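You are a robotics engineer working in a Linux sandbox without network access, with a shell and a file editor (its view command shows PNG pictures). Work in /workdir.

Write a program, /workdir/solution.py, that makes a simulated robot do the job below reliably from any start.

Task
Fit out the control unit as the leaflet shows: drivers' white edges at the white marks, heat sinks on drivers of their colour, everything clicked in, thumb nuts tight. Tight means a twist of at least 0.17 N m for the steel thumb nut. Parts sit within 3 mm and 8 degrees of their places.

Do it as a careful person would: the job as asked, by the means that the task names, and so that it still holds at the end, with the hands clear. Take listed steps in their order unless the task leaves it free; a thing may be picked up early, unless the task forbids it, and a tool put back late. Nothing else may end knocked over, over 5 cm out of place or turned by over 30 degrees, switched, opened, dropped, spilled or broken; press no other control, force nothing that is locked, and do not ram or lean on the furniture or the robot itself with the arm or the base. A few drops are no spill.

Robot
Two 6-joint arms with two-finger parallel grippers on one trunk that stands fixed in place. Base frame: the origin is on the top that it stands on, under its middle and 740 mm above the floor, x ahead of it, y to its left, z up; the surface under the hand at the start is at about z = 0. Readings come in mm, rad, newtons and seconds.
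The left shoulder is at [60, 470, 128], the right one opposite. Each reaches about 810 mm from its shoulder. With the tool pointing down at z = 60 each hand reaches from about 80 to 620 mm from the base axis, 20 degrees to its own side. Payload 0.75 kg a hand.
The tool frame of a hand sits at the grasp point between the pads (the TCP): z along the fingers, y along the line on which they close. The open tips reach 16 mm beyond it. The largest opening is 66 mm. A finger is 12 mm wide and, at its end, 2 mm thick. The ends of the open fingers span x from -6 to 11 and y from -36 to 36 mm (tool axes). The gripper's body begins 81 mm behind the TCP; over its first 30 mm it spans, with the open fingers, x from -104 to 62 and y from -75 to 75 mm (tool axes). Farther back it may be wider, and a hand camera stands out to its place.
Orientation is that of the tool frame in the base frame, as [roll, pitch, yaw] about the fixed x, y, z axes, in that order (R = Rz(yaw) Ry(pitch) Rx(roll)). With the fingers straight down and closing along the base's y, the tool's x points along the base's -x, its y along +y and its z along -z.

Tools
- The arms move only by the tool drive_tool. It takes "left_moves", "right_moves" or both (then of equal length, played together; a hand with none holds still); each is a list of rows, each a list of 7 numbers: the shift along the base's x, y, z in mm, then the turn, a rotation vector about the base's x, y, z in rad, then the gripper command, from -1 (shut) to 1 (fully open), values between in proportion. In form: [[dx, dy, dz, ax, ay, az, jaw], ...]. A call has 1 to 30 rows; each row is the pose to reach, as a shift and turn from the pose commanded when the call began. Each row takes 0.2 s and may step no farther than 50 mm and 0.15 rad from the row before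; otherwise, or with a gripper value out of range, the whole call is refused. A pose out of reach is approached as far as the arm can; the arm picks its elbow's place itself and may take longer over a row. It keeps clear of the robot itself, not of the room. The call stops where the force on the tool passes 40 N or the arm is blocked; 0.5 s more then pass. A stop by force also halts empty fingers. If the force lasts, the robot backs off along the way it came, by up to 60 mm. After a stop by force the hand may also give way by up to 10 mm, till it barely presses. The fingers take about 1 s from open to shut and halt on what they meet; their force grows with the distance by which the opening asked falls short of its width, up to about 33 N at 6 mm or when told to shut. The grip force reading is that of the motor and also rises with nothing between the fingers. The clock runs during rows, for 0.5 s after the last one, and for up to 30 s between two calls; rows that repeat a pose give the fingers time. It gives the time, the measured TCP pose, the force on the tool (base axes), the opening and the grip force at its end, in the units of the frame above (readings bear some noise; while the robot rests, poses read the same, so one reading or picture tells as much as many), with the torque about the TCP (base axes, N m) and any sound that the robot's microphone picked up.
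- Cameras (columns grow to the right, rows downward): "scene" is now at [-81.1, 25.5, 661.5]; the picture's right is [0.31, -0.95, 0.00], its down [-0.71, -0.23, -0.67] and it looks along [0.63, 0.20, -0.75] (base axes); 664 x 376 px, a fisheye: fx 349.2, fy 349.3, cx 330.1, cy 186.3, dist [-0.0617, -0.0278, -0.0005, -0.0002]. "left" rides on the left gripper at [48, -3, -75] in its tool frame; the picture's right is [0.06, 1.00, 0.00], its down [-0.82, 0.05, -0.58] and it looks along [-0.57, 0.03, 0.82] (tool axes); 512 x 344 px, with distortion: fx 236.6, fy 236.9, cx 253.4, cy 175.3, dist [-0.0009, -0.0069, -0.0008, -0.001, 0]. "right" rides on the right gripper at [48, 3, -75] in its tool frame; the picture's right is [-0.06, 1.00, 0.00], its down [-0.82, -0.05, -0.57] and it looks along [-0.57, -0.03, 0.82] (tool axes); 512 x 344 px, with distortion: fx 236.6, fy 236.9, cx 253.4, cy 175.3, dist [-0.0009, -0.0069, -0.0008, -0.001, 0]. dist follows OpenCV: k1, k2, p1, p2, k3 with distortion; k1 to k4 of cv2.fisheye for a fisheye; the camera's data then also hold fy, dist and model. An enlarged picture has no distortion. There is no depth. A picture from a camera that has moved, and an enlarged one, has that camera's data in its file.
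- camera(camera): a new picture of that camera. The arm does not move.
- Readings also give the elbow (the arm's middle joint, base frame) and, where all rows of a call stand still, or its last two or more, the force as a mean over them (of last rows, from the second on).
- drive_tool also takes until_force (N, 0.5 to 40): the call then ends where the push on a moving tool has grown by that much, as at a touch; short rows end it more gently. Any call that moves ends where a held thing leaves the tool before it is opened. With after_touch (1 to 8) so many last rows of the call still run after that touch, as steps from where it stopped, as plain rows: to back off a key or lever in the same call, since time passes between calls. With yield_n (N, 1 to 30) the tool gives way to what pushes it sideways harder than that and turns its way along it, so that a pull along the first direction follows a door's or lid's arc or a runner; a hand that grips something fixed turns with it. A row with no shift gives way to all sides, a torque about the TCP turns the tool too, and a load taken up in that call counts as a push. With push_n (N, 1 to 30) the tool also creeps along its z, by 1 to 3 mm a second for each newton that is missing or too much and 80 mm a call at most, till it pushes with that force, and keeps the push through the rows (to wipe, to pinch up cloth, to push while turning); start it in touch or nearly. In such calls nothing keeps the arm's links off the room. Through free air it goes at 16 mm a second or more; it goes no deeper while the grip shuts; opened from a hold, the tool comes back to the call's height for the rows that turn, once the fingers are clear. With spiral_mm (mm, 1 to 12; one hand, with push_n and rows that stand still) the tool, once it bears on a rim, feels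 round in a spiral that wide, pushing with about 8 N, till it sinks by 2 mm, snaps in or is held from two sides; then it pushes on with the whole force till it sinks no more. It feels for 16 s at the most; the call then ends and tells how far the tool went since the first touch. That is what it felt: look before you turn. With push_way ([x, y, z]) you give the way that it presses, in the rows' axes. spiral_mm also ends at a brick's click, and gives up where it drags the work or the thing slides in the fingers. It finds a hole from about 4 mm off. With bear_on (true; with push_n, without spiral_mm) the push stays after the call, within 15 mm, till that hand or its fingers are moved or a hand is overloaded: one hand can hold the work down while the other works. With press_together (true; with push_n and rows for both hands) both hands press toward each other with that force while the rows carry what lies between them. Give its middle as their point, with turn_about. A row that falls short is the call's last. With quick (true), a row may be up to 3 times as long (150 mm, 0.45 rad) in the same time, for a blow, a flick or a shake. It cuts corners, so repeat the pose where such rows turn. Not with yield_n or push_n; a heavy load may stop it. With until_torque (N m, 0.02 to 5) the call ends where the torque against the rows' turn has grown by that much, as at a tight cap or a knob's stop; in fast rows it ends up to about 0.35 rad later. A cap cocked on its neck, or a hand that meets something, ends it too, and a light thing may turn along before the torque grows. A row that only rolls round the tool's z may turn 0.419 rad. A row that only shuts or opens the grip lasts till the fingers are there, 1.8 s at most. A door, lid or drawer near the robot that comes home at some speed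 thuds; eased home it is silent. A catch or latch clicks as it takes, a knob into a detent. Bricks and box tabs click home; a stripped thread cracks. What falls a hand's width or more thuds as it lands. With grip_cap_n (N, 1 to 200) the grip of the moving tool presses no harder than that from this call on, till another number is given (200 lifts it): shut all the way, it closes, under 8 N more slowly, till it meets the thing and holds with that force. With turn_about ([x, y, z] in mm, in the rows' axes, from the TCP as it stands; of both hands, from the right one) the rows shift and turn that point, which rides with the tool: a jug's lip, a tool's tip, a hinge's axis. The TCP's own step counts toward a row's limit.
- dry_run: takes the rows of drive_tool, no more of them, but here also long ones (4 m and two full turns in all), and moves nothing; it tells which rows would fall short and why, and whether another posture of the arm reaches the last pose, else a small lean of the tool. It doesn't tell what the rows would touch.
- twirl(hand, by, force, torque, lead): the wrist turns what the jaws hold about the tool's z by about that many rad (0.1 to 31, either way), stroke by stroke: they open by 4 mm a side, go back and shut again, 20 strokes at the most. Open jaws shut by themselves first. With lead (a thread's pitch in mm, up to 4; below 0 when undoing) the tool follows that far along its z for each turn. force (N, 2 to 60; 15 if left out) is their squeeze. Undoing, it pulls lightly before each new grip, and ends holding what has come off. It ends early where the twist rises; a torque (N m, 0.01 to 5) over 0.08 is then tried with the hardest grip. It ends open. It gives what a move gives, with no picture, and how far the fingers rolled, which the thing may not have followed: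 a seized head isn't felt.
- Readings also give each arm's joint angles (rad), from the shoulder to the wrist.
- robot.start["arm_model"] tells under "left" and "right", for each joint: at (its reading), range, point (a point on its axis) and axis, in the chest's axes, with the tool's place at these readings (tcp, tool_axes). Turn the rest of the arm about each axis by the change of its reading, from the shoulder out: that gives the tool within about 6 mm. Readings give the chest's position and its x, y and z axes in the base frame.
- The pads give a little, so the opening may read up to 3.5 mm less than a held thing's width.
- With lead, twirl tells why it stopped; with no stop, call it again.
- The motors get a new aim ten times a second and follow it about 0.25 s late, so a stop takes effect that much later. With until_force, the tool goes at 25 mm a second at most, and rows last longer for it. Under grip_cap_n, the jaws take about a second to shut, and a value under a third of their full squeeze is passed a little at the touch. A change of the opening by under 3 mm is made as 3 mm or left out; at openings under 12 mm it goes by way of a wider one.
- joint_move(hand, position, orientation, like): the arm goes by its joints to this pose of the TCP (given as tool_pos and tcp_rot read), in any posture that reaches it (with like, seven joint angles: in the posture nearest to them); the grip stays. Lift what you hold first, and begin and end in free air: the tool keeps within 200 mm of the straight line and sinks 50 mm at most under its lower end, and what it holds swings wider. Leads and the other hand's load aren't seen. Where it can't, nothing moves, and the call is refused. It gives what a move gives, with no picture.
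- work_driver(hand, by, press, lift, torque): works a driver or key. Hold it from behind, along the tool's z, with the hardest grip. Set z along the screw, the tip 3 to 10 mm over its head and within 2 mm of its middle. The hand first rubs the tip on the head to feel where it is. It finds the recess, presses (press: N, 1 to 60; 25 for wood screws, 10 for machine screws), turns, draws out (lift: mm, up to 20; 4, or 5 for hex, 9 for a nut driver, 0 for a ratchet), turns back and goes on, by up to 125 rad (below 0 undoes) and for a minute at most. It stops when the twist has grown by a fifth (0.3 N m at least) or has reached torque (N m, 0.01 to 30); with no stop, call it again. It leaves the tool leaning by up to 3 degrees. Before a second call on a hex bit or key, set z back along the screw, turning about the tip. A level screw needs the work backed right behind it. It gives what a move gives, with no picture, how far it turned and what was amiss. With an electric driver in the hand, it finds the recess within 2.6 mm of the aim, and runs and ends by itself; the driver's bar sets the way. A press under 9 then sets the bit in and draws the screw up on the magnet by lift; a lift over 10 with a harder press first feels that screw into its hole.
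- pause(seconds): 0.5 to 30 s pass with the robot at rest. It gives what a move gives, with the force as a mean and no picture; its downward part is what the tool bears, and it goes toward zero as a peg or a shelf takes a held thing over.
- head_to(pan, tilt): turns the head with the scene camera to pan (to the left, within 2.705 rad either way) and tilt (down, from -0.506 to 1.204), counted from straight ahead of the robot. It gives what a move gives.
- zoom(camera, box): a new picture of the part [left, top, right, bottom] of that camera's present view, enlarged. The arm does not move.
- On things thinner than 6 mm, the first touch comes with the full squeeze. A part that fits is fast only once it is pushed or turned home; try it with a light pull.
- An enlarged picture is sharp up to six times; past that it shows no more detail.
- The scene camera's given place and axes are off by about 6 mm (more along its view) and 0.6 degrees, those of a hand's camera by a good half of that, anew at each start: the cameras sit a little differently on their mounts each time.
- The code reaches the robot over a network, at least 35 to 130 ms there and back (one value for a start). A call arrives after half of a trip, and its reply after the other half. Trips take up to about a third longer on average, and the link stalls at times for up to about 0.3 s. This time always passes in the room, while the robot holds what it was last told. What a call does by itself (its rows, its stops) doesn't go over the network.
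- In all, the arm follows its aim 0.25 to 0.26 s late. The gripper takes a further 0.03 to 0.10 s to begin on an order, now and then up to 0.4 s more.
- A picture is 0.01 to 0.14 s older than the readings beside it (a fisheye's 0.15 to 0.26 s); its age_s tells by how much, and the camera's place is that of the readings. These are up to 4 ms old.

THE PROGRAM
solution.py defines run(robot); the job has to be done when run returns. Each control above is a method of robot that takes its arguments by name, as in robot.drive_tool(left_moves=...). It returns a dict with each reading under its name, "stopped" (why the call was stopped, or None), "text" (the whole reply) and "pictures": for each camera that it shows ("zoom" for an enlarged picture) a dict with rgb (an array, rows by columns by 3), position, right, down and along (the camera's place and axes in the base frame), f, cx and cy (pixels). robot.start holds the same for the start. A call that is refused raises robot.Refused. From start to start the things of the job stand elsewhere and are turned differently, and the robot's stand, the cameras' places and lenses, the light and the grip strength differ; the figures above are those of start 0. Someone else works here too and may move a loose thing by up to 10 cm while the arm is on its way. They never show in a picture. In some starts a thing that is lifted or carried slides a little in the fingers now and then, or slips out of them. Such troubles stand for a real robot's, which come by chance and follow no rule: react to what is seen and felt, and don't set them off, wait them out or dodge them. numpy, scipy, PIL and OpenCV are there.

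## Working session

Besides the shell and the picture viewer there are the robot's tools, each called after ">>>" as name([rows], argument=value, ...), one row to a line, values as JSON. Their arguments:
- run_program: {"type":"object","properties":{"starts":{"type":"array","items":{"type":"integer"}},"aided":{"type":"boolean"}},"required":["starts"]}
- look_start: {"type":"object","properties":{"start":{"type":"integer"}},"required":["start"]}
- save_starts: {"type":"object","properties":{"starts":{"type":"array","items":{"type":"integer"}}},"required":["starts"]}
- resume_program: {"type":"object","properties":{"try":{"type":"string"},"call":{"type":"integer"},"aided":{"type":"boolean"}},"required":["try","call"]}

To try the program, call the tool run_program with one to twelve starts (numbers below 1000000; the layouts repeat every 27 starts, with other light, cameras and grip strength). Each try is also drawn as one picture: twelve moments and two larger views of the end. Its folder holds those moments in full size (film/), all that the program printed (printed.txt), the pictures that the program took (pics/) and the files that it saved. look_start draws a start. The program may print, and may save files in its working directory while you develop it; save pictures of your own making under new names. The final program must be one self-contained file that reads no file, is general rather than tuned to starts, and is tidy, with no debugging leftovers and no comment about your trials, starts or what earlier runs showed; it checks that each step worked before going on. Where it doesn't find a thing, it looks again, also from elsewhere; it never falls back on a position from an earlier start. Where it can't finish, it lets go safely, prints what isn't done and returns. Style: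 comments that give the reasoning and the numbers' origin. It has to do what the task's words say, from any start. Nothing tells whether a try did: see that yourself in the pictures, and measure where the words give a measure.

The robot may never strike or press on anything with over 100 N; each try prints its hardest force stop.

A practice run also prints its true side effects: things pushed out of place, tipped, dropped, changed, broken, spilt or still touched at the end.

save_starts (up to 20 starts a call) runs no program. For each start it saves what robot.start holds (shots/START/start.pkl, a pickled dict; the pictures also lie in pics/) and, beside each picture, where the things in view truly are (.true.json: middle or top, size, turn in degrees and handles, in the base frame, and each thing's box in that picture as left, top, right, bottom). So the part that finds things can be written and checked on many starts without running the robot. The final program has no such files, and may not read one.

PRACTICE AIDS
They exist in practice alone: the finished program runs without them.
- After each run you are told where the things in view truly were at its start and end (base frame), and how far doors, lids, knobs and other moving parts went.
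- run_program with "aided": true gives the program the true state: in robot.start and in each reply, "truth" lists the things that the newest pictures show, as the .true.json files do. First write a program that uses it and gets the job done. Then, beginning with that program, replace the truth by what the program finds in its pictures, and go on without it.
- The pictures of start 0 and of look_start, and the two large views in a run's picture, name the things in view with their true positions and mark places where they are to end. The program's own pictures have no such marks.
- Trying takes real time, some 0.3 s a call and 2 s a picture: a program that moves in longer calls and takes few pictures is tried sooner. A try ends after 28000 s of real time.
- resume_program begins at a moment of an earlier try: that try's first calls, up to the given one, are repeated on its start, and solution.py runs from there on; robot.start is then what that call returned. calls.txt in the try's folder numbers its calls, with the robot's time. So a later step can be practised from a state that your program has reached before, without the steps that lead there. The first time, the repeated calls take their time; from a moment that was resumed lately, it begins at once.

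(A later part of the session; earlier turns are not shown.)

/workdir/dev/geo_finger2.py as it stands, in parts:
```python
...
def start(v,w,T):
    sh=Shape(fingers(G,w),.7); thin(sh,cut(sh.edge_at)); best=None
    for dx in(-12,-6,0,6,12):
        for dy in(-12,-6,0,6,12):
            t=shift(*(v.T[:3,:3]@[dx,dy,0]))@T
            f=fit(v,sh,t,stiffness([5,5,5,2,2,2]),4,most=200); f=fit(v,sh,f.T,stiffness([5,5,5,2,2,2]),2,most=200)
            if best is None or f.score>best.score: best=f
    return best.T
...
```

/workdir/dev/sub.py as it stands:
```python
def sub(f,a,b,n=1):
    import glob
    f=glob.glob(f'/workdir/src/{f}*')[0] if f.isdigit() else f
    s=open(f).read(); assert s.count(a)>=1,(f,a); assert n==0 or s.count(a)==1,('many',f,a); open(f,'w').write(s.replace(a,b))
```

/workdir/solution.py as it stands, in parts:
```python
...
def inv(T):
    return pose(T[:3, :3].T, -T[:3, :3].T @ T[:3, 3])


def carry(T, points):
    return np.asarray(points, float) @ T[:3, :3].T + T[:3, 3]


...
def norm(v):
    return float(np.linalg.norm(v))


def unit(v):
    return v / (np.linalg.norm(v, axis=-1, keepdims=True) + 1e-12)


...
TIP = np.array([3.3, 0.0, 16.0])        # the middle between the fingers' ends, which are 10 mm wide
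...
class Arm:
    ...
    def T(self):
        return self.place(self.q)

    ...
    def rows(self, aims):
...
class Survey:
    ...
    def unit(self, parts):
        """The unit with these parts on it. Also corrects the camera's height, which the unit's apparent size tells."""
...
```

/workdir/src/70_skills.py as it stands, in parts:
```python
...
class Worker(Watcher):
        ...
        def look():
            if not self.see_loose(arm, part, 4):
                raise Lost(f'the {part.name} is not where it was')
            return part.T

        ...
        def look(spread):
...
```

>>> run_program(starts=[11,54,46,59], aided=true)

```text
start 11: the program ran to its end; ended at 761 s after 418 calls; force stops 0; side effects: none; picture: runs/071_start11/film.png
truly, at the start (base frame, mm): control unit middle [321.0, 12.0, 47.0], turned -3.0 degrees; fan bridge middle [389.0, 268.0, 7.0], turned 97.0 degrees; red motor driver middle [269.0, 238.0, 7.0], turned -149.0 degrees; green motor driver middle [188.0, 415.0, 7.0], turned -166.0 degrees; blue motor driver middle [402.0, 129.0, 7.0], turned 44.0 degrees; purple motor driver middle [142.0, 286.0, 12.0], turned -62.0 degrees; red heat sink middle [320.0, 324.0, 7.0], turned -74.0 degrees; green heat sink middle [460.0, 112.0, 7.0], turned 68.0 degrees; blue heat sink middle [453.0, 310.0, 7.0], turned -167.0 degrees; purple heat sink middle [494.0, 149.0, 7.0], turned -47.0 degrees; red blade fuse middle [400.0, -131.0, 3.0], turned 104.0 degrees; blue blade fuse middle [475.0, -372.0, 3.0], turned 66.0 degrees; yellow blade fuse middle [353.0, -220.0, 3.0], turned -82.0 degrees; relay middle [339.0, -110.0, 7.0], turned 150.0 degrees; green terminal block middle [171.0, -228.0, 6.0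], turned 39.0 degrees; orange terminal block middle [333.0, -166.0, 6.0], turned -125.0 degrees
truly, at the end (base frame, mm): control unit middle [320.0, 13.0, 47.0], turned -2.0 degrees; fan bridge middle [321.0, 35.0, 82.0], turned 178.0 degrees; red motor driver middle [269.0, 238.0, 7.0], turned -149.0 degrees; green motor driver middle [188.0, 415.0, 7.0], turned -166.0 degrees; blue motor driver middle [402.0, 129.0, 7.0], turned 44.0 degrees; purple motor driver middle [142.0, 286.0, 12.0], turned -62.0 degrees; green heat sink middle [460.0, 112.0, 7.0], turned 68.0 degrees; purple heat sink middle [494.0, 149.0, 7.0], turned -47.0 degrees; red blade fuse middle [400.0, -131.0, 3.0], turned 104.0 degrees; blue blade fuse middle [475.0, -372.0, 3.0], turned 66.0 degrees; yellow blade fuse middle [353.0, -220.0, 3.0], turned -82.0 degrees; relay middle [339.0, -110.0, 7.0], turned 150.0 degrees; green terminal block middle [171.0, -228.0, 6.0], turned 39.0 degrees; orange terminal block middle [333.0, -166.0, 6.0], turned -125.0 degrees; steel thumb nut middle [416.0, 32.0, 91.0], turned -87.0 degrees; steel thumb nut middle [226.0, 38.0, 91.0], turned 63.0 degrees
45  0.21] 2.2 23.0
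[398] STOPPED drive_tool stopped in row 13 (right hand): the torque grew by the amount asked; the commanded pose is now the measured one
[404]   twists [0.19 0.22 0.22 0.23 0.23] 6.21
[407]       rested [ 1.61 -5.62  0.25 -5.   -1.66 13.82] 1 [0. 0. 0. 0. 0. 0.]
[408]   unit 0.67 862 [-0.25  0.24 -0.01  0.06 -0.05  0.09] z -0.55
[408]   nut height 0.57 [-0.14  0.2   1.25  0.   -0.    0.  ]
The steel nut is tight: the wrist reads 0.23 N m.
[409] CHECKPOINT steel nut
[410]       rested [-2.59 -0.44 -4.94  0.07  2.39 -1.58] 2 [0. 0. 0. 0. 0. 0.]
[412]       rested [ 0.07  0.18 -4.05 -3.01  0.82  5.14] 2 [ 0.  0.  0. -0.  0.  0.]
[412]   travel right 1 24 30
[415]   travel left 1 19 30
[418] TRUE control unit [320.0, 13.0, 47.0] -2.0 tilt 0 [0.0, 94.0]
[418] TRUE steel thumb nut [416.0, 32.0, 91.0] -87.0 tilt 0 [85.0, 98.0]
[418] TRUE steel thumb nut [226.0, 38.0, 91.0] 63.0 tilt 0 [85.0, 98.0]



                                                                                                                                                                                                                                                                                                                                                                                                                                                                                                                                                                                                                                                                                                                                                                                                                                                                                                                                                                                                                                                                                                                                                                                                                                                                                                                                                                                                                                                                                                                                                     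       
REPORT [np.True_, np.True_] []
[418] END real 627.64 cpu 35.99 sim 760.8

start 54: the program ran to its end; ended at 858 s after 451 calls; force stops 0; side effects: none; picture: runs/071_start54/film.png
truly, at the start (base frame, mm): control unit middle [387.0, 133.0, 47.0], turned -180.0 degrees; fan bridge middle [524.0, 370.0, 7.0], turned 135.0 degrees; red motor driver middle [123.0, 327.0, 7.0], turned -14.0 degrees; green motor driver middle [332.0, 444.0, 7.0], turned -4.0 degrees; blue motor driver middle [253.0, 218.0, 7.0], turned -4.0 degrees; purple motor driver middle [197.0, 268.0, 12.0], turned -91.0 degrees; red heat sink middle [286.0, 350.0, 7.0], turned -97.0 degrees; green heat sink middle [329.0, 250.0, 7.0], turned -21.0 degrees; blue heat sink middle [406.0, 548.0, 7.0], turned 127.0 degrees; purple heat sink middle [400.0, 316.0, 7.0], turned 18.0 degrees; red blade fuse middle [366.0, 3.0, 3.0], turned 27.0 degrees; blue blade fuse middle [228.0, 109.0, 3.0], turned -115.0 degrees; yellow blade fuse middle [193.0, -185.0, 3.0], turned 131.0 degrees; relay middle [432.0, -81.0, 7.0], turned 127.0 degrees; green terminal block middle [301.0, 10.0, 6.0], turned -36.0 degrees; orange terminal block middle [204.0, 37.0, 6.0], turned -145.0 degrees
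truly, at the end (base frame, mm): control unit middle [391.0, 137.0, 47.0], turned 177.0 degrees; fan bridge middle [390.0, 115.0, 82.0], turned 177.0 degrees; red motor driver middle [123.0, 327.0, 7.0], turned -14.0 degrees; green motor driver middle [332.0, 444.0, 7.0], turned -4.0 degrees; blue motor driver middle [253.0, 218.0, 7.0], turned -4.0 degrees; purple motor driver middle [197.0, 268.0, 12.0], turned -91.0 degrees; red blade fuse middle [366.0, 3.0, 3.0], turned 27.0 degrees; blue blade fuse middle [228.0, 109.0, 3.0], turned -115.0 degrees; yellow blade fuse middle [193.0, -185.0, 3.0], turned 131.0 degrees; relay middle [432.0, -81.0, 7.0], turned 127.0 degrees; green terminal block middle [301.0, 10.0, 6.0], turned -36.0 degrees; orange terminal block middle [204.0, 37.0, 6.0], turned -145.0 degrees; steel thumb nut middle [295.0, 121.0, 91.0], turned 87.0 degrees; steel thumb nut middle [484.0, 110.0, 91.0], turned -126.0 degrees; square fan middle [254.0, -354.0, 8.0], turned -35.0 degrees; driver rack middle [196.0, 244.0, 6.0], turned -91.0 degrees
e 7.27 [ 0.9 -0.6] 2.2 22.8
[433] STOPPED drive_tool stopped in row 13 (left hand): the torque grew by the amount asked; the commanded pose is now the measured one
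[438]   twists [0.22 0.28 0.26 0.31] 4.3
[441]       rested [ 0.37 -3.58 -1.39  1.94  0.86 19.14] 1 [0. 0. 0. 0. 0. 0.]
[442]   unit 0.71 365 [ 0.44 -0.02 -0.28 -0.06  0.03 -0.23] z -0.69
[442]   nut height 0.72 [ 0.03 -0.13  0.45  0.    0.   -0.  ]
The steel nut is tight: the wrist reads 0.29 N m.
[443] CHECKPOINT steel nut
[445]       rested [ 2.73 -1.5  -2.29 -0.65 -0.19  6.62] 2 [0. 0. 0. 0. 0. 0.]
[446]       rested [-4.64 -0.64  1.53  0.06 -0.84 -1.6 ] 9 [0. 0. 0. 0. 0. 0.]
[446]   travel left 1 18 30
[448]   travel left 1 16 30
[451] TRUE control unit [391.0, 137.0, 47.0] 177.0 tilt 0 [0.0, 94.0]
[451] TRUE steel thumb nut [295.0, 121.0, 91.0] 87.0 tilt 0 [85.0, 98.0]
[451] TRUE steel thumb nut [484.0, 110.0, 91.0] -126.0 tilt 0 [85.0, 98.0]



                                                                                                                                                                                                                                                                                                                                                                                                                                                                                                                                                                                                                                                                                                                                                                                                                                                                                                                                                                                                                                                                                                                                                                                                                                                                                                                                                                                                                                                                                                                                                            
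REPORT [np.True_, np.True_] []
[451] END real 674.61 cpu 39.58 sim 857.7

start 46: the program ran to its end; ended at 1202 s after 690 calls; force stops 0; side effects: none; picture: runs/071_start46/film.png
truly, at the start (base frame, mm): control unit middle [353.0, -72.0, 47.0], turned 30.0 degrees; fan bridge middle [514.0, 235.0, 7.0], turned 43.0 degrees; red motor driver middle [267.0, 111.0, 11.0], turned -172.0 degrees; green motor driver middle [107.0, 225.0, 7.0], turned -138.0 degrees; blue motor driver middle [173.0, -32.0, 7.0], turned -163.0 degrees; purple motor driver middle [113.0, 133.0, 7.0], turned -178.0 degrees; red heat sink middle [214.0, 161.0, 7.0], turned -115.0 degrees; green heat sink middle [404.0, 66.0, 7.0], turned -53.0 degrees; blue heat sink middle [257.0, 315.0, 7.0], turned -1.0 degrees; purple heat sink middle [336.0, 69.0, 7.0], turned -47.0 degrees; red blade fuse middle [160.0, -270.0, 3.0], turned -129.0 degrees; blue blade fuse middle [196.0, -433.0, 3.0], turned -85.0 degrees; relay middle [151.0, -188.0, 7.0], turned 94.0 degrees; green terminal block middle [347.0, -529.0, 6.0], turned -75.0 degrees; orange terminal block middle [346.0, -412.0, 6.0], turned 139.0 degrees; steel thumb nut middle [395.0, -355.0, 7.0], turned 166.0 degrees
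truly, at the end (base frame, mm): control unit middle [343.0, -78.0, 47.0], turned 31.0 degrees; fan bridge middle [332.0, -60.0, 82.0], turned -149.0 degrees; red motor driver middle [267.0, 111.0, 11.0], turned -172.0 degrees; green motor driver middle [107.0, 225.0, 7.0], turned -138.0 degrees; blue motor driver middle [173.0, -32.0, 7.0], turned -163.0 degrees; purple motor driver middle [113.0, 133.0, 7.0], turned -178.0 degrees; green heat sink middle [404.0, 66.0, 7.0], turned -53.0 degrees; blue heat sink middle [257.0, 315.0, 7.0], turned -1.0 degrees; purple heat sink middle [336.0, 69.0, 7.0], turned -47.0 degrees; red blade fuse middle [160.0, -270.0, 3.0], turned -129.0 degrees; blue blade fuse middle [196.0, -433.0, 3.0], turned -85.0 degrees; relay middle [151.0, -188.0, 7.0], turned 94.0 degrees; green terminal block middle [347.0, -529.0, 6.0], turned -75.0 degrees; orange terminal block middle [346.0, -412.0, 6.0], turned 139.0 degrees; steel thumb nut middle [251.0, -108.0, 91.0], turned -65.0 degrees; steel thumb nut middle [413.0, -10.0, 91.0], turned 45.0 degrees
w the measured one
[676]   twists [0.19 0.35 0.28 0.28] 4.98
[679]       rested [ 0.89 -4.65 -0.27  2.07  6.92 21.45] 1 [0. 0. 0. 0. 0. 0.]
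[680]   unit 0.6 788 [-1.1   0.53  0.33  0.19 -0.12  0.51] z -0.22
[680]   nut height 0.52 [-0.23  0.32  1.63 -0.   -0.    0.  ]
The steel nut is tight: the wrist reads 0.32 N m.
[681] TRUE steel thumb nut [103.63  30.17  91.  ] yaw 14 tilt 0
[681] CHECKPOINT steel nut
[682]       rested [ 1.73 -0.37  0.62  0.   -0.24  1.73] 5 [ 0.65 -0.    0.   -0.   -0.    0.65]
[684]       rested [-0.4  -6.94  3.29  2.05 -2.32 -0.65] 2 [0. 0. 0. 0. 0. 0.]
[684]   travel right 1 18 30
[686]   travel right 1 17 30
[690] TRUE control unit [343.0, -78.0, 47.0] 31.0 tilt 0 [0.0, 94.0]
[690] TRUE steel thumb nut [251.0, -108.0, 91.0] -65.0 tilt 0 [85.0, 98.0]
[690] TRUE steel thumb nut [413.0, -10.0, 91.0] 45.0 tilt 0 [85.0, 98.0]



                                                                                                                                                                                                                                                                                                                                                                                                                                                                                                                                                                                                                                                                                                                                                                                                                                                                                                                                                                                                                                                                                                                                                                                                                                                                                                                                                                                                                                                                                                                                                            
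REPORT [np.True_, np.True_] [('TROUBLE', Trouble('the steel nut is not held as it seems'))]
[690] END real 932.61 cpu 42.31 sim 1201.8

start 59: the program ran to its end; ended at 753 s after 419 calls; force stops 0; side effects: none; picture: runs/071_start59/film.png
truly, at the start (base frame, mm): control unit middle [336.0, 94.0, 47.0], turned -91.0 degrees; fan bridge middle [459.0, 385.0, 7.0], turned -95.0 degrees; red motor driver middle [226.0, 267.0, 7.0], turned -163.0 degrees; green motor driver middle [200.0, 322.0, 7.0], turned 93.0 degrees; blue motor driver middle [192.0, 127.0, 7.0], turned -135.0 degrees; purple motor driver middle [146.0, 365.0, 7.0], turned 47.0 degrees; red heat sink middle [395.0, 276.0, 7.0], turned -70.0 degrees; green heat sink middle [354.0, 232.0, 7.0], turned 40.0 degrees; blue heat sink middle [234.0, 498.0, 7.0], turned -60.0 degrees; purple heat sink middle [217.0, 208.0, 7.0], turned -116.0 degrees; red blade fuse middle [428.0, -140.0, 3.0], turned 62.0 degrees; blue blade fuse middle [481.0, -21.0, 3.0], turned 119.0 degrees; yellow blade fuse middle [359.0, -188.0, 3.0], turned -68.0 degrees; relay middle [194.0, 35.0, 7.0], turned -75.0 degrees; green terminal block middle [339.0, -83.0, 6.0], turned 55.0 degrees; orange terminal block middle [147.0, -13.0, 6.0], turned 94.0 degrees
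truly, at the end (base frame, mm): control unit middle [340.0, 97.0, 47.0], turned -89.0 degrees; fan bridge middle [362.0, 97.0, 82.0], turned -90.0 degrees; red motor driver middle [226.0, 267.0, 7.0], turned -163.0 degrees; green motor driver middle [200.0, 322.0, 7.0], turned 93.0 degrees; blue motor driver middle [192.0, 127.0, 7.0], turned -135.0 degrees; purple motor driver middle [146.0, 365.0, 7.0], turned 47.0 degrees; red heat sink middle [395.0, 276.0, 7.0], turned -70.0 degrees; green heat sink middle [354.0, 232.0, 7.0], turned 40.0 degrees; blue heat sink middle [234.0, 498.0, 7.0], turned -60.0 degrees; purple heat sink middle [217.0, 208.0, 7.0], turned -116.0 degrees; red blade fuse middle [428.0, -140.0, 3.0], turned 62.0 degrees; blue blade fuse middle [481.0, -21.0, 3.0], turned 119.0 degrees; relay middle [194.0, 35.0, 7.0], turned -75.0 degrees; green terminal block middle [339.0, -83.0, 6.0], turned 55.0 degrees; orange terminal block middle [147.0, -13.0, 6.0], turned 94.0 degrees; steel thumb nut middle [361.0, 192.0, 91.0], turned -155.0 degrees
-0.08  0.96] 2.2 22.8
[372]   stroke 8.44 [-0.06  0.93] 2.2 22.8
[379]   stroke 7.42 [0.14 0.36] 2.2 22.8
[386]   stroke 6.11 [0.1  0.41] 2.2 22.8
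[393]   stroke 5.2 [-0.33 -0.13] 2.2 22.8
[401] STOPPED drive_tool stopped in row 12 (left hand): the torque grew by the amount asked; the commanded pose is now the measured one
[406]   twists [0.22 0.26 0.3  0.31] 8.02
[409]       rested [-0.42 -1.8  -0.38 -0.23 -2.82 11.07] 1 [0. 0. 0. 0. 0. 0.]
[410]   unit 0.57 825 [ 0.17  0.71 -0.2  -0.05  0.02 -0.31] z -0.36
[410]   nut height 0.62 [ 0.17 -0.11 -0.18  0.    0.    0.  ]
The steel nut is tight: the wrist reads 0.31 N m.
[411] CHECKPOINT steel nut
[413]       rested [-0.51 -1.22 -4.4  -0.11  1.65  5.1 ] 2 [ 0.  0.  0. -0.  0.  0.]
[414]       rested [0. 0. 0. 0. 0. 0.] 6 [0. 0. 0. 0. 0. 0.]
[414]   travel left 1 16 30
[416]   travel left 1 17 30
[419] TRUE control unit [340.0, 97.0, 47.0] -89.0 tilt 0 [0.0, 94.0]



                                                                                                                                                                                                                                                                                                                                                                                                                                                                                                                                                                                                                                                                                                                                                                                                                                                                                                                                                                                                                                                                                                                                                                                                                                                                                                                                                                                                                                                                                                                                                            
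REPORT [np.True_, np.True_] []
[419] END real 599.8 cpu 35.63 sim 753.1
```

```bash
cd /workdir; ls; wc -l src/*.py; cat build.sh; grep -n "log(" src/*.py | wc -l
```

```text
__pycache__
build.sh
dev
lg.sh
m.png
m2.png
pics
runs
seq.sh
shots
show_truth.py
solution.py
src
start0
    89 src/10_maths.py
   120 src/20_solids.py
   210 src/30_models.py
   174 src/40_vision.py
   150 src/45_search.py
   433 src/50_arm.py
   158 src/55_survey.py
   214 src/60_room.py
   189 src/65_grasps.py
   696 src/70_skills.py
   119 src/90_job.py
  2552 total
#!/bin/bash
# build.sh experiment.py [state.pkl]: src + harness + experiment -> solution.py
cd /workdir; cat src/[0-9]*.py dev/harness.py > solution.py
if [ -n "$2" ]; then echo "STATE='$(base64 -w0 $2)'" >> solution.py; else echo "STATE=None" >> solution.py; fi
cat $1 >> solution.py; python3 -m py_compile solution.py && wc -l solution.py
42
```

```bash
cd /workdir; cat src/10_maths.py; cat src/90_job.py
```

```text
import collections
import contextlib
import functools
import itertools

import cv2
import numpy as np
from scipy.optimize import least_squares, linear_sum_assignment
from scipy.spatial import ConvexHull
from scipy.spatial.transform import Rotation

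# ------------------------------------------------------------------ poses (4 x 4 matrices; mm, rad)

DEG = np.pi / 180
EYE = np.eye(4)
UP = np.array([0.0, 0.0, 1.0])


def pose(R=np.eye(3), p=(0, 0, 0)):
    T = np.eye(4)
    T[:3, :3], T[:3, 3] = R, p
    return T


def shift(x=0.0, y=0.0, z=0.0):
    return pose(p=(x, y, z))


def rx(a):
    c, s = np.cos(a), np.sin(a)
    return np.array([[1, 0, 0], [0, c, -s], [0, s, c]])


def ry(a):
    c, s = np.cos(a), np.sin(a)
    return np.array([[c, 0, s], [0, 1, 0], [-s, 0, c]])


def rz(a):
    c, s = np.cos(a), np.sin(a)
    return np.array([[c, -s, 0], [s, c, 0], [0, 0, 1]])


def inv(T):
    return pose(T[:3, :3].T, -T[:3, :3].T @ T[:3, 3])


def carry(T, points):
    return np.asarray(points, float) @ T[:3, :3].T + T[:3, 3]


def rotvec(R):
    return Rotation.from_matrix(R[:3, :3]).as_rotvec()


def rotation(w):
    return cv2.Rodrigues(np.asarray(w, float))[0]


def step(x):
    """The pose that shifts by x[:3] and turns by the rotation vector x[3:]."""
    return pose(rotation(x[3:]), x[:3])


def gap(A, B):
    """Shift and rotation vector from pose A to pose B, in A's axes: A @ step(gap(A, B)) is B."""
    D = inv(A) @ B
    return np.r_[D[:3, 3], rotvec(D)]


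def norm(v):
    return float(np.linalg.norm(v))


def unit(v):
    return v / (np.linalg.norm(v, axis=-1, keepdims=True) + 1e-12)


def wrap(a):
    return (a + np.pi) % (2 * np.pi) - np.pi


def yaw_of(T):
    return np.arctan2(T[1, 0], T[0, 0])


def flat(x, y, yaw, z=0.0):
    return pose(rz(yaw), (x, y, z))


# ------------------------------------------------------------------ the job

class Job(Worker):
    def best_fittings(self, part):
        """Under a tilted hand, the flat blades of a fuse or a relay wedge. So that is only tried when detours have not helped."""
        fittings = self.fittings(part)
        margin = 1.5 + 3 * max(part.detours - 1, 0) if part.kind in ('fuse', 'relay') else np.inf
        return [option for option in fittings if option.cost < fittings[0].cost + margin]

    def plan(self, part):
        """A route to the part's seat, or else a detour that begins with its first entry, or None."""
        fittings = self.best_fittings(part)
        return self.route(part, self.takings(part, part.T), fittings) or self.detour(part, self.takings(part, part.T, np.inf), fittings)

    def fetch(self, part):
        """Takes the part up, and passes it on if it has to be turned."""
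        plan = None if part.T is None else self.plan(part)
        if plan is None:
            if part.T is None or not self.inspect(part, carry(part.T, part.shape.middle)):
                self.search(part)
            plan = self.plan(part)
        for dearer in (4, 8, 20, 20):
            if plan is None:
                raise Trouble(f'no hand can take the {part.name} where it lies')
            log('PLAN', part.name, len(plan), plan[0].arm.side, plan[0].grasp.axis, plan[0].grasp.cost, plan[0].cost, plan[-1].arm.side, plan[-1].grasp.cost, plan[-1].cost)
            if part.kind == 'nut' and len(plan) == 3:
                self.prepare_rolls(plan[2])
            if self.approach(plan[0], part, dearer):
                break
            plan = self.plan(part)
        else:
            raise Trouble(f'the {part.name} looks different from each side')
        self.take(plan[0], part)
        if len(plan) == 2:
            self.put_aside(plan[0].arm)
        elif plan[1] is not None:
            self.hand_over(plan[0].arm, plan[1], plan[2])

    def put_aside(self, arm):
        """Lays the held part down where it can be taken better."""
        part = arm.held
        held = Option(0, arm, arm.grasp._replace(T=inv(arm.grip)), arm.T @ arm.grip, arm.opening)
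        detour = self.detour(part, [held], self.best_fittings(part))
        if detour is None:
            raise Trouble(f'there is no room to lay the {part.name} down')
        log('ASIDE', part.name, detour[1].T[:3, 3])
        self.lay_down(detour[1])

    def deliver(self, arm):
        """Fits the held part if the way it is held allows that."""
        part = arm.held
        fittings = [option for option in self.fittings(part) if option.arm is arm and option.grasp.number == arm.grasp.number
                    and self.still_fits(arm, inv(self.unit) @ option.T)]
        if not fittings:
            return self.put_aside(arm)
        seat = inv(self.unit) @ fittings[0].T
        # How it sits along the pads is the least sure, so after a refusal it is tried a little to one side and the other.
        self.line_up(arm, seat @ shift(*np.eye(3)[1 - arm.grasp.axis] * (0, 1.2, -1.2)[part.refusals % 3]))
        {'bridge': self.set_on_studs, 'nut': self.screw_on}.get(part.kind, self.click_in)(fittings[0], seat)

    def back_off(self):
        """After a mishap, takes both hands away from whatever they may be touching."""
        for arm in sorted(self.arms, key=lambda arm: arm.held is not None):
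            arm.unfold()
            arm.relax()
            if arm.T[2, 3] < 230:
                arm.withdraw(UP if arm.held else -arm.T[:3, 2], 30)
            arm.rested()

    def install(self, part):
        mishap = None
        for _ in range(24):
            try:
                if mishap:
                    self.back_off()
                    if isinstance(mishap, Lost) or (part.T is None and not part.seated and not self.holder(part)):
                        self.survey()
                    mishap = None
                if part.seated:
                    self.return_to(part)
                elif not self.holder(part):
                    self.fetch(part)
                if self.holder(part):
                    self.deliver(self.holder(part))
            except Trouble as trouble:
                log('TROUBLE', trouble)
                print(f'Amiss: {trouble}.')
                mishap = trouble
            if part.fitted:
                return
        raise mishap or Trouble(f'the {part.name} cannot be brought to its place')

    def clear_hands(self):
        """Lays down whatever is still held, and draws both hands away from the work."""
        for _ in range(3):
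            try:
                self.back_off()
                for arm in self.arms:
                    if arm.held:
                        self.put_aside(arm)
                    self.park(arm)
                return
            except Trouble as trouble:
                print(f'While clearing the hands: {trouble}')


def run(robot):
    job = Job(robot)
    try:
        job.set_up()
        for part in job.parts:
            job.install(part)
    except Trouble as trouble:
        print(f'Giving up: {trouble}')
    if job.leaflet is not None:
        job.clear_hands()
    missing = [part.name for part in job.parts if not part.fitted]
    print('Not fitted: ' + ', '.join(missing) if missing else 'The control unit is fitted out.')
```

```bash
cd /workdir; grep -n "log(" src/*.py | cut -c1-190; python3 -c "import pyflakes; print(pyflakes.__version__)"; python3 --version
```

```text
src/40_vision.py:18:        cast_on_mat = np.log(self.rgb[::6, ::6].reshape(-1, 3) + 1) - np.log(PAINT_RGB[0])
src/40_vision.py:71:        colour = np.log(shaded(paint, normal) + 10)
src/45_search.py:15:    expected = np.log(np.minimum(255, TONES * gain) + 12).reshape(-1, 3)
src/45_search.py:17:    hue = expected - np.log(gain)
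src/45_search.py:25:    for some in np.array_split(np.log(colours.reshape(-1, 3).astype(np.float32) + 12), colours.size // 12000 + 1):
src/45_search.py:45:    return np.dstack([np.log(PAINT_RGB[paint]), normal, 0.5 * (body >= 0)])
src/45_search.py:75:            for seen, expected in zip(ridges(np.log(colours + 10), 0.08), ridges(drawing(paint, normal, body), 0.05)):
src/50_arm.py:186:        log('  calibrate', np.sqrt((misses(x) ** 2).mean(0)), (x * spreads / np.r_[1, 1, 1, [DEG] * 9, 1, 1, 1, [DEG] * 3]))
src/50_arm.py:287:        log('      rested', error * 1000, self.rests, self.bias * 1000)
src/50_arm.py:323:            log('  align', swings * 1000, lean * 1000, q[2])
src/50_arm.py:345:            log('    settle', miss, rotvec(self.T @ inv(target)) / DEG)
src/50_arm.py:362:            log('    trim', change[3:] * 1000)
src/50_arm.py:433:                log('  unfold', self.q)
src/55_survey.py:152:                log('  survey', part.name, found.score, found.share, middle)
src/60_room.py:93:        log('  travel', arm.side, len(tried), len(way), room)
src/60_room.py:161:            log('eye', arm.side, found.score, gap(inv(arm.mount), found.T))
src/60_room.py:199:            log('unit view', arm.side, found.score, found.count, gap(self.unit, found.T))
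src/70_skills.py:36:                log('  rack', found.score, found.count, gap(T, found.T))
src/70_skills.py:56:            log('  see', part.name, len(guesses), found.score, found.share, carry(found.T, part.shape.middle), 'moved', carry(found.T, part.shape.middle) - middle,
src/70_skills.py:99:        log('  glance', place, spots)
src/70_skills.py:128:            log('  held nut', found.score, found.count, gap(expected, found.T))
src/70_skills.py:142:        log('  held', part.name, best.score, best.count, gap(inv(arm.taken), inv(best.T) @ T) / [1, 1, 1, DEG, DEG, DEG], 'opening', arm.opening)
src/70_skills.py:144:        log('   before', before.score)
src/70_skills.py:153:            log('  held again', again.score, again.count, gap(inv(arm.taken), inv(again.T) @ T) / [1, 1, 1, DEG, DEG, DEG])
src/70_skills.py:171:        log('  unit', found.score, found.count, gap(self.unit, found.T) / [1, 1, 1, DEG, DEG, DEG], 'z', found.T[2, 3])
src/70_skills.py:186:        log('  seated', part.name, found.score, found.count, gap(seat, found.T) / [1, 1, 1, DEG, DEG, DEG])
src/70_skills.py:196:        log('  nut height', found.score, gap(seat, found.T))
src/70_skills.py:228:        log('  at part', gap(T @ grasp.T, arm.T) / [1, 1, 1, DEG, DEG, DEG], arm.reading('force'))
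src/70_skills.py:233:        log('  shut', arm.opening, arm.reading('gripper_force'), gap(T @ grasp.T, arm.T) / [1, 1, 1, DEG, DEG, DEG])
src/70_skills.py:341:            log('  giver', found.score, found.count, gap(error @ theirs[1], found.T) / [1, 1, 1, DEG, DEG, DEG])
src/70_skills.py:348:            log('  given', found.score, found.count, gap(error @ held[1], found.T) / [1, 1, 1, DEG, DEG, DEG])
src/70_skills.py:375:            log('  miss', gap(self.unit @ shift(z=mouth) @ seat, arm.place(q) @ arm.grip) / [1, 1, 1, DEG, DEG, DEG], self.height(arm, seat) - part.rim)
src/70_skills.py:412:            log('    press', force, arm.reading('force'), carry(arm.T, TIP))
src/70_skills.py:445:            log('  height', gap(self.unit @ seat, arm.T @ arm.grip) / [1, 1, 1, DEG, DEG, DEG], arm.reading('force'))
src/70_skills.py:481:        log('  sounds', self.link.sounds[part.heard:])
src/70_skills.py:536:            log('  height', gap(self.unit @ seat, arm.T @ arm.grip) / [1, 1, 1, DEG, DEG, DEG], arm.reading('force'))
src/70_skills.py:569:            log('  height', gap(self.unit @ seat, arm.T @ arm.grip) / [1, 1, 1, DEG, DEG, DEG], arm.reading('force'))
src/70_skills.py:687:                log('  twists', np.array(twists), self.tips(arm, part))
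src/70_skills.py:689:            log('  stroke', self.tips(arm, part), carry(inv(self.unit @ part.seat) @ arm.T, [0, 0, 16])[:2], arm.q[5], arm.opening)
src/90_job.py:26:            log('PLAN', part.name, len(plan), plan[0].arm.side, plan[0].grasp.axis, plan[0].grasp.cost, plan[0].cost, plan[-1].arm.side, plan[-1].grasp.cost, plan[-1].cost)
src/90_job.py:47:        log('ASIDE', part.name, detour[1].T[:3, 3])
src/90_job.py:87:                log('TROUBLE', trouble)
Python 3.13.15Traceback (most recent call last):
  File "<string>", line 1, in <module>
    import pyflakes; print(pyflakes.__version__)
    ^^^^^^^^^^^^^^^
ModuleNotFoundError: No module named 'pyflakes'
```

```bash
cd /workdir; grep -n "#\|\"\"\"" src/*.py | grep -i -E "trial|start [0-9]|run [0-9]|earlier|tried|tries|seen in|practice|truth|found that|measured" | cut -c1-220; head -3 src/*.py | cut -c1-140; for f in src/*.py; do echo "== $f"; tail -3 $f | cat -A | cut -c1-80; done
```

```text
src/30_models.py:3:# All sizes were measured from close pictures. A part's origin is the middle of the face that it sits on
src/50_arm.py:13:# A joint sticks until its aim has moved by up to this much (rad), as seen in sweeps back and forth.
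src/50_arm.py:136:        self.aligned = False                    # the lean of the robot's aim has been measured
src/50_arm.py:276:        """Takes another view of where the robot aims, but keeps the lean of that aim if it has been measured."""
src/60_room.py:48:        # A stud could pass between the hand's points, so the unit's corners are tried against the hand too.
src/70_skills.py:290:        """An arm that is to turn a nut on a far stud first tries its rolls in the free air above it."""
src/70_skills.py:428:        """The part is to be tried again, and after every third time taken anew."""
src/70_skills.py:525:        """Lowers the bridge or a nut past the studs' tops. Where it bears on them, it is lifted and tried a little aside."""
src/90_job.py:6:        """Under a tilted hand, the flat blades of a fuse or a relay wedge. So that is only tried when detours have not helped."""
src/90_job.py:58:        # How it sits along the pads is the least sure, so after a refusal it is tried a little to one side and the other.
==> src/10_maths.py <==
import collections
import contextlib
import functools

==> src/20_solids.py <==

# ------------------------------------------------------------------ shapes made of convex solids


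==> src/30_models.py <==

# ------------------------------------------------------------------ the things of the job
# All sizes were measured from close pictures. A part's origin is the middle of the face that it sits on

==> src/40_vision.py <==

# ------------------------------------------------------------------ fitting shapes to pictures


==> src/45_search.py <==

# ------------------------------------------------------------------ searching for shapes by their colours


==> src/50_arm.py <==

# ------------------------------------------------------------------ the arms
# The links are those of robot.start['arm_model']: waist, shoulder, elbow and a wrist whose three axes meet.

==> src/55_survey.py <==

# ------------------------------------------------------------------ the table, as the scene camera shows it


==> src/60_room.py <==

# ------------------------------------------------------------------ where everything is, and moving through it


==> src/65_grasps.py <==

# ------------------------------------------------------------------ ways to hold the parts


==> src/70_skills.py <==

# ------------------------------------------------------------------ seeing, taking and fitting a part


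==> src/90_job.py <==

# ------------------------------------------------------------------ the job

== src/10_maths.py
def flat(x, y, yaw, z=0.0):$
    return pose(rz(yaw), (x, y, z))$
$
== src/20_solids.py
    """The light comes from above: upright faces show about half as bright as th
    return PAINT_RGB[paint] * (0.5 + 0.5 * np.clip(normal[:, 2:], -0.3, 1))$
$
== src/30_models.py
    """Points on the fingers, and on the rest of the hand."""$
    on_fingers = fingers(2).edge_at[::5]$
    return on_fingers + np.outer(np.sign(on_fingers[:, 1]), [0, opening / 2 - 1,
== src/40_vision.py
    fits = [fit(view, shape, T, *how) for T in starts]$
    return max(fits, key=lambda found: found.score + 0.08 * (found is fits[0]))$
$
== src/45_search.py
        result.gain, result.share = patch.judge(shape, result.T)$
        fits.append(result)$
    return max(fits, key=merit)$
== src/50_arm.py
                self.link.do('drive_tool', **{f'{self.side}_moves': [[*map(float
                self.forget_aim()$
                log('  unfold', self.q)$
== src/55_survey.py
                    self.explain(part.shape, found.T, wholly=found.share > 0.25,
        for part in parts:$
            part.hints = part.hints[:1] + [spot for paint in part.paints for spo
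== src/60_room.py
        self.survey()$
        for arm in self.arms[::-1]:$
            self.calibrate_arm(arm)$
== src/65_grasps.py
                if self.route(part, self.takings(part, rest), fittings):$
                    return way$
        return anywhere$
== src/70_skills.py
            roll(first)$
            self.keep_height(arm, part, *NUT_GRIP)$
            arm.open_to(0)$
== src/90_job.py
        job.clear_hands()$
    missing = [part.name for part in job.parts if not part.fitted]$
    print('Not fitted: ' + ', '.join(missing) if missing else 'The control unit 
```

```bash
cd /workdir; cat > dev/final.py <<'EOF'
"""src -> solution.py without the development logs."""
import ast, glob, re, sys
HEAD = open('dev/head.txt').read()
text = ''.join(open(f).read().strip('\n') + '\n\n\n' for f in sorted(glob.glob('src/[0-9]*.py')))
lines = text.split('\n')
drop = set()
for node in ast.walk(ast.parse(text)):
    if isinstance(node, ast.Expr) and isinstance(node.value, ast.Call) and getattr(node.value.func, 'id', '') == 'log':
        drop |= set(range(node.lineno - 1, node.end_lineno))
text = HEAD + '\n'.join(l for i, l in enumerate(lines) if i not in drop).rstrip('\n') + '\n'
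tree = ast.parse(text)
assert not any(isinstance(n, ast.Name) and n.id in ('log', 'open') for n in ast.walk(tree))
# names that are set and never read
for f in ast.walk(tree):
    if isinstance(f, ast.FunctionDef):
        stored = {n.id for n in ast.walk(f) if isinstance(n, ast.Name) and isinstance(n.ctx, ast.Store)}
        loaded = {n.id for n in ast.walk(f) if isinstance(n, ast.Name) and isinstance(n.ctx, ast.Load)}
        args = {a.arg for a in f.args.args} - {'self'}
        if (stored | args) - loaded - {'_'}:
            print('unused in', f.name, (stored | args) - loaded - {'_'})
read = {n.id for n in ast.walk(tree) if isinstance(n, ast.Name) and isinstance(n.ctx, ast.Load)} | {n.attr for n in ast.walk(tree) if isinstance(n, ast.Attribute) and isinstance(n.ctx, ast.Load)}
for n in ast.walk(tree):
    if isinstance(n, (ast.FunctionDef, ast.ClassDef)) and n.name not in read and not n.name.startswith('__') and n.name != 'run':
        print('never used', n.name)
    if isinstance(n, ast.Attribute) and isinstance(n.ctx, ast.Store) and n.attr not in read:
        print('attribute never read', n.attr)
for n in tree.body:
    names = [a.asname or a.name for a in n.names] if isinstance(n, (ast.Import, ast.ImportFrom)) else [m.id for m in ast.walk(n) if isinstance(m, ast.Name) and isinstance(m.ctx, ast.Store)] if isinstance(n, ast.Assign) else []
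    for name in names:
        if name not in read:
            print('global never read', name)
open(sys.argv[1], 'w').write(text)
print(text.count('\n'), 'lines, longest', max(map(len, text.split('\n'))))
EOF
cat > dev/head.txt <<'EOF'
"""Fits out the control unit in the leaflet's order: drivers, heat sinks, fuses, relay, terminal blocks, bridge, thumb nuts, fan.

The arms are soft and their readings are some millimetres and degrees off, so the work is steered by the pictures:
- Each thing has a model made of coloured solids, with sizes measured from close pictures. The scene camera tells roughly
  where the things lie, and a hand's camera then fits the model to the edges in its picture.
- Each hand's camera is calibrated on its own fingers, and each arm on views of the unit.
- A part is looked at before it is taken, in the fingers, over its seat and after it is let go. One that lies the wrong way
  up is passed to the other hand or laid down anew. Whatever has not worked is tried again from a new look.

Lengths are in mm, angles in rad and forces in N. The sizes of the hands and the limits of the controls are from the
robot's description; the arms' links are read from robot.start.
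"""
EOF
python3 dev/final.py /tmp/final.py; sed -n 136,156p src/70_skills.py
```

```text
unused in meeting {'cost'}
attribute never read edge_id
2535 lines, longest 155
        def turned(angle):
            return T @ shift(*TIP) @ pose(ry(angle * DEG)) @ shift(*-TIP) @ arm.taken

        # Seen from one side, a pose that is turned and nearer fits almost as well as the true one. So each look
        # starts afresh from the grip as it was taken, and another grip has to fit clearly better.
        best = fit(view, part.shape, expected, prior, 1.2, known, hand)
        log('  held', part.name, best.score, best.count, gap(inv(arm.taken), inv(best.T) @ T) / [1, 1, 1, DEG, DEG, DEG], 'opening', arm.opening)
        before = fit(view, part.shape, T @ arm.grip, stiffness([0.03] * 6), 0.1, known, hand)
        log('   before', before.score)
        if arm.grip is not arm.taken and before.score > best.score - 0.03:
            best = before
        if best.score < 0.6:
            fits = [fit(view, part.shape, turned(a), prior / 4, 2.5, known, hand, expected) for a in (0, -7, 7)]
            fits.append(locate(view, part.shape, [turned(a) for a in range(-40, 41, 8)], 8, [3, 3, 3, 6, 6, 6], known, hand, level=False))
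            again = max((fit(view, part.shape, T @ arm.centred(inv(T) @ found.T), prior, 1.0, known, hand) for found in fits),
                        key=lambda f: f.score)
            turn = norm(gap(expected, part.turned_like(again.T, expected))[3:]) / DEG
            log('  held again', again.score, again.count, gap(inv(arm.taken), inv(again.T) @ T) / [1, 1, 1, DEG, DEG, DEG])
            if again.score > max(best.score + 0.15 + 0.005 * turn, 0.5) and again.count > 0.6 * best.count:
                best = again
                arm.hold(part, arm.grasp, part.turned_like(inv(T) @ best.T, arm.taken))
```

```bash
cd /workdir; grep -n "edge_id" src/*.py dev/harness.py; grep -n -A22 "def meeting" src/*.py | cut -c1-200; awk 'length>145 {print FILENAME": "FNR": "length}' src/*.py
```

```text
src/20_solids.py:73:        self.edge_id = rows[:, 12:].astype(int)
src/65_grasps.py:119:    def meeting(self, part, giver, given, taker, taken):
src/65_grasps.py-120-        """A pose in the air at which one hand can take the part from the other, given the two grasps."""
src/65_grasps.py-121-        a, b = given.T[:3, 2], taken.T[:3, 2]
src/65_grasps.py-122-        apart = unit(a - b)
src/65_grasps.py-123-        down = unit(a + b) if norm(a + b) > 0.1 else given.T[:3, 0]
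src/65_grasps.py-124-        own, across = np.column_stack([apart, down, np.cross(apart, down)]), unit(SHOULDER[taker.side] - SHOULDER[giver.side])
src/65_grasps.py-125-        found, bodies = [], self.bodies(but=part)
src/65_grasps.py-126-        for x, y, z, yaw, swing in itertools.product((170, 230, 290), (-90, 0, 90), (90, 150, 210), (-0.5, 0, 0.5), np.arange(-1.2, 1.3, 0.4)):
src/65_grasps.py-127-            R = rz(yaw) @ ry(swing) @ np.column_stack([across, -UP, np.cross(across, -UP)]) @ own.T
src/65_grasps.py-128-            T = pose(R, (x, y, z))
src/65_grasps.py-129-            postures = giver.solve(T @ given.T), taker.solve(T @ taken.T), taker.solve(pulled_back(T @ taken.T, 60))
src/65_grasps.py-130-            free = min(map(slack, postures))
src/65_grasps.py-131-            if free > 0.08:
src/65_grasps.py-132-                found.append((z / 60 + abs(swing) + abs(yaw) + 15 * max(0.35 - free, 0), T, postures))
src/65_grasps.py-133-        for cost, T, postures in sorted(found, key=lambda entry: entry[0])[:60]:
src/65_grasps.py-134-            if all(min(self.clearance(arm, q, 40, bodies)) > 25 for arm, q in zip((giver, taker, taker), postures)):
src/65_grasps.py-135-                return T
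src/65_grasps.py-136-        return None
src/65_grasps.py-137-
src/65_grasps.py-138-    def route(self, part, takings, fittings):
src/65_grasps.py-139-        """The best way from one of the takings to the seat: (taking, meeting or None, fitting), or None if there is none."""
src/65_grasps.py-140-        pairs = sorted(itertools.product(takings, fittings), key=lambda pair: pair[0].cost + pair[1].cost)
src/65_grasps.py-141-        for taking, fitting in pairs:
src/65_grasps.py: 34: 147
src/70_skills.py: 56: 163
src/70_skills.py: 115: 147
src/70_skills.py: 209: 155
src/70_skills.py: 375: 152
src/90_job.py: 26: 172
```

```bash
cd /workdir; sed -n 50,80p src/20_solids.py; sed -n 34p src/65_grasps.py; sed -n 115p src/70_skills.py; sed -n 207,211p src/70_skills.py
```

```text
    return Solid([(x + width / 2 * np.cos(a), y + width / 2 * np.sin(a), h) for h in z for a in angles], paint, decal)


class Shape:
    """Solids that move as one, with points sampled along their edges every so many mm."""

    def __init__(self, solids, spacing=0.7):
        self.solids = solids
        corners = np.vstack([s.points for s in solids])
        self.low, self.high = corners.min(0), corners.max(0)
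        self.middle, self.radius = (self.low + self.high) / 2, norm(self.high - self.low) / 2
        self.corners = corners[ConvexHull(corners).vertices]
        rows = []
        for k, solid in enumerate(solids):
            for a, b, f, g in solid.edges:
                A, B = solid.points[a], solid.points[b]
                if norm(B - A) > 0.8:
                    n = max(1, round(norm(B - A) / spacing))
                    rows += [np.r_[A + (B - A) * (i + 0.5) / n, unit(B - A), solid.planes[f, :3], solid.planes[g, :3],
                                   k, a, b] for i in range(n)]
        rows = np.array(rows)
        rows = rows[self.distance(rows[:, :3]) > -0.03]
        self.edge_at, self.edge_way, self.face_a, self.face_b = (rows[:, i:i + 3] for i in (0, 3, 6, 9))
        self.edge_id = rows[:, 12:].astype(int)
        self.edge_sharp = (self.face_a * self.face_b).sum(1) < np.cos(35 * DEG)

    def distance(self, points):
        """Lower bound of each point's distance from the shape, below 0 inside."""
        best = np.full(len(points), np.inf)
        for s in self.solids:
            if not s.decal:
        for k, sign, flip, tilt, skew in itertools.product(np.delete(range(3), axis), SIDES, SIDES, np.arange(-48, 49, 8) * DEG, (0, -0.35, 0.35)):
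        places += sorted((np.array([x, y, 0.0]) for x in (30, 200, 370, 540) for y in range(-595, 596, 170)), key=lambda place: norm(place - last))
        """Brings the open fingers round the part at T and shuts them. look() gives its pose from close by."""
        # The tips stop 6 mm short of the part's nearest corner for the last look.
        short = TIP[2] - carry(inv(grasp.T), part.shape.corners[np.linalg.norm(part.shape.corners - grasp.T[:3, 3], axis=1) < 50])[:, 2].min(initial=0) + 6
        for _ in range(3):
            way = (T @ grasp.T)[:3, 2]
```

```bash
cd /workdir; cp -r src /tmp/src_071; python3 - <<'EOF'
exec(open('dev/sub.py').read())
sub('20', """        for k, solid in enumerate(solids):
            for a, b, f, g in solid.edges:""", """        for solid in solids:
            for a, b, f, g in solid.edges:""")
sub('20', """solid.planes[g, :3],
                                   k, a, b] for i in range(n)]""", """solid.planes[g, :3]]
                             for i in range(n)]""")
sub('20', """        self.edge_id = rows[:, 12:].astype(int)
""", "")
sub('65', "for cost, T, postures in sorted(found", "for _, T, postures in sorted(found")
sub('70', """        short = TIP[2] - carry(inv(grasp.T), part.shape.corners[np.linalg.norm(part.shape.corners - grasp.T[:3, 3], axis=1) < 50])[:, 2].min(initial=0) + 6
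""", """        corners = part.shape.corners[np.linalg.norm(part.shape.corners - grasp.T[:3, 3], axis=1) < 50]
        short = TIP[2] - carry(inv(grasp.T), corners)[:, 2].min(initial=0) + 6
""")
EOF
sed -n 204,216p src/70_skills.py; python3 dev/final.py solution.py && python3 -c "import solution; print('ok')"; grep -n -i -E "truth|pickle|open\(|save|imwrite|STATE|REPORT" solution.py; sed -n 1,30p solution.py; sed -n 98,108p solution.py
```

```text
    """Handles the parts."""

    def close_on(self, arm, part, T, grasp, look):
        """Brings the open fingers round the part at T and shuts them. look() gives its pose from close by."""
        # The tips stop 6 mm short of the part's nearest corner for the last look.
        corners = part.shape.corners[np.linalg.norm(part.shape.corners - grasp.T[:3, 3], axis=1) < 50]
        short = TIP[2] - carry(inv(grasp.T), corners)[:, 2].min(initial=0) + 6
        for _ in range(3):
            way = (T @ grasp.T)[:3, 2]
            arm.settle(pulled_back(T @ grasp.T, short), way)
            T = look()
            miss = gap(arm.T @ shift(*TIP), pulled_back(T @ grasp.T, short) @ shift(*TIP))
            if norm(miss[:2]) < 3.0 and norm(miss[3:5]) < 4 * DEG and abs(miss[5]) < 6 * DEG:
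2535 lines, longest 147
ok
"""Fits out the control unit in the leaflet's order: drivers, heat sinks, fuses, relay, terminal blocks, bridge, thumb nuts, fan.

The arms are soft and their readings are some millimetres and degrees off, so the work is steered by the pictures:
- Each thing has a model made of coloured solids, with sizes measured from close pictures. The scene camera tells roughly
  where the things lie, and a hand's camera then fits the model to the edges in its picture.
- Each hand's camera is calibrated on its own fingers, and each arm on views of the unit.
- A part is looked at before it is taken, in the fingers, over its seat and after it is let go. One that lies the wrong way
  up is passed to the other hand or laid down anew. Whatever has not worked is tried again from a new look.

Lengths are in mm, angles in rad and forces in N. The sizes of the hands and the limits of the controls are from the
robot's description; the arms' links are read from robot.start.
"""
import collections
import contextlib
import functools
import itertools

import cv2
import numpy as np
from scipy.optimize import least_squares, linear_sum_assignment
from scipy.spatial import ConvexHull
from scipy.spatial.transform import Rotation

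# ------------------------------------------------------------------ poses (4 x 4 matrices; mm, rad)

DEG = np.pi / 180
EYE = np.eye(4)
UP = np.array([0.0, 0.0, 1.0])



def flat(x, y, yaw, z=0.0):
    return pose(rz(yaw), (x, y, z))


# ------------------------------------------------------------------ shapes made of convex solids

# Colours of faces that look up, as the cameras show them under neutral light (RGB).
PAINTS = {
    'mat': (88, 112, 124), 'black': (48, 46, 45), 'finger': (30, 30, 30), 'case': (72, 70, 73),
    'pcb': (45, 92, 52), 'white': (225, 220, 208), 'steel': (120, 118, 116), 'brass': (160, 128, 50),
```

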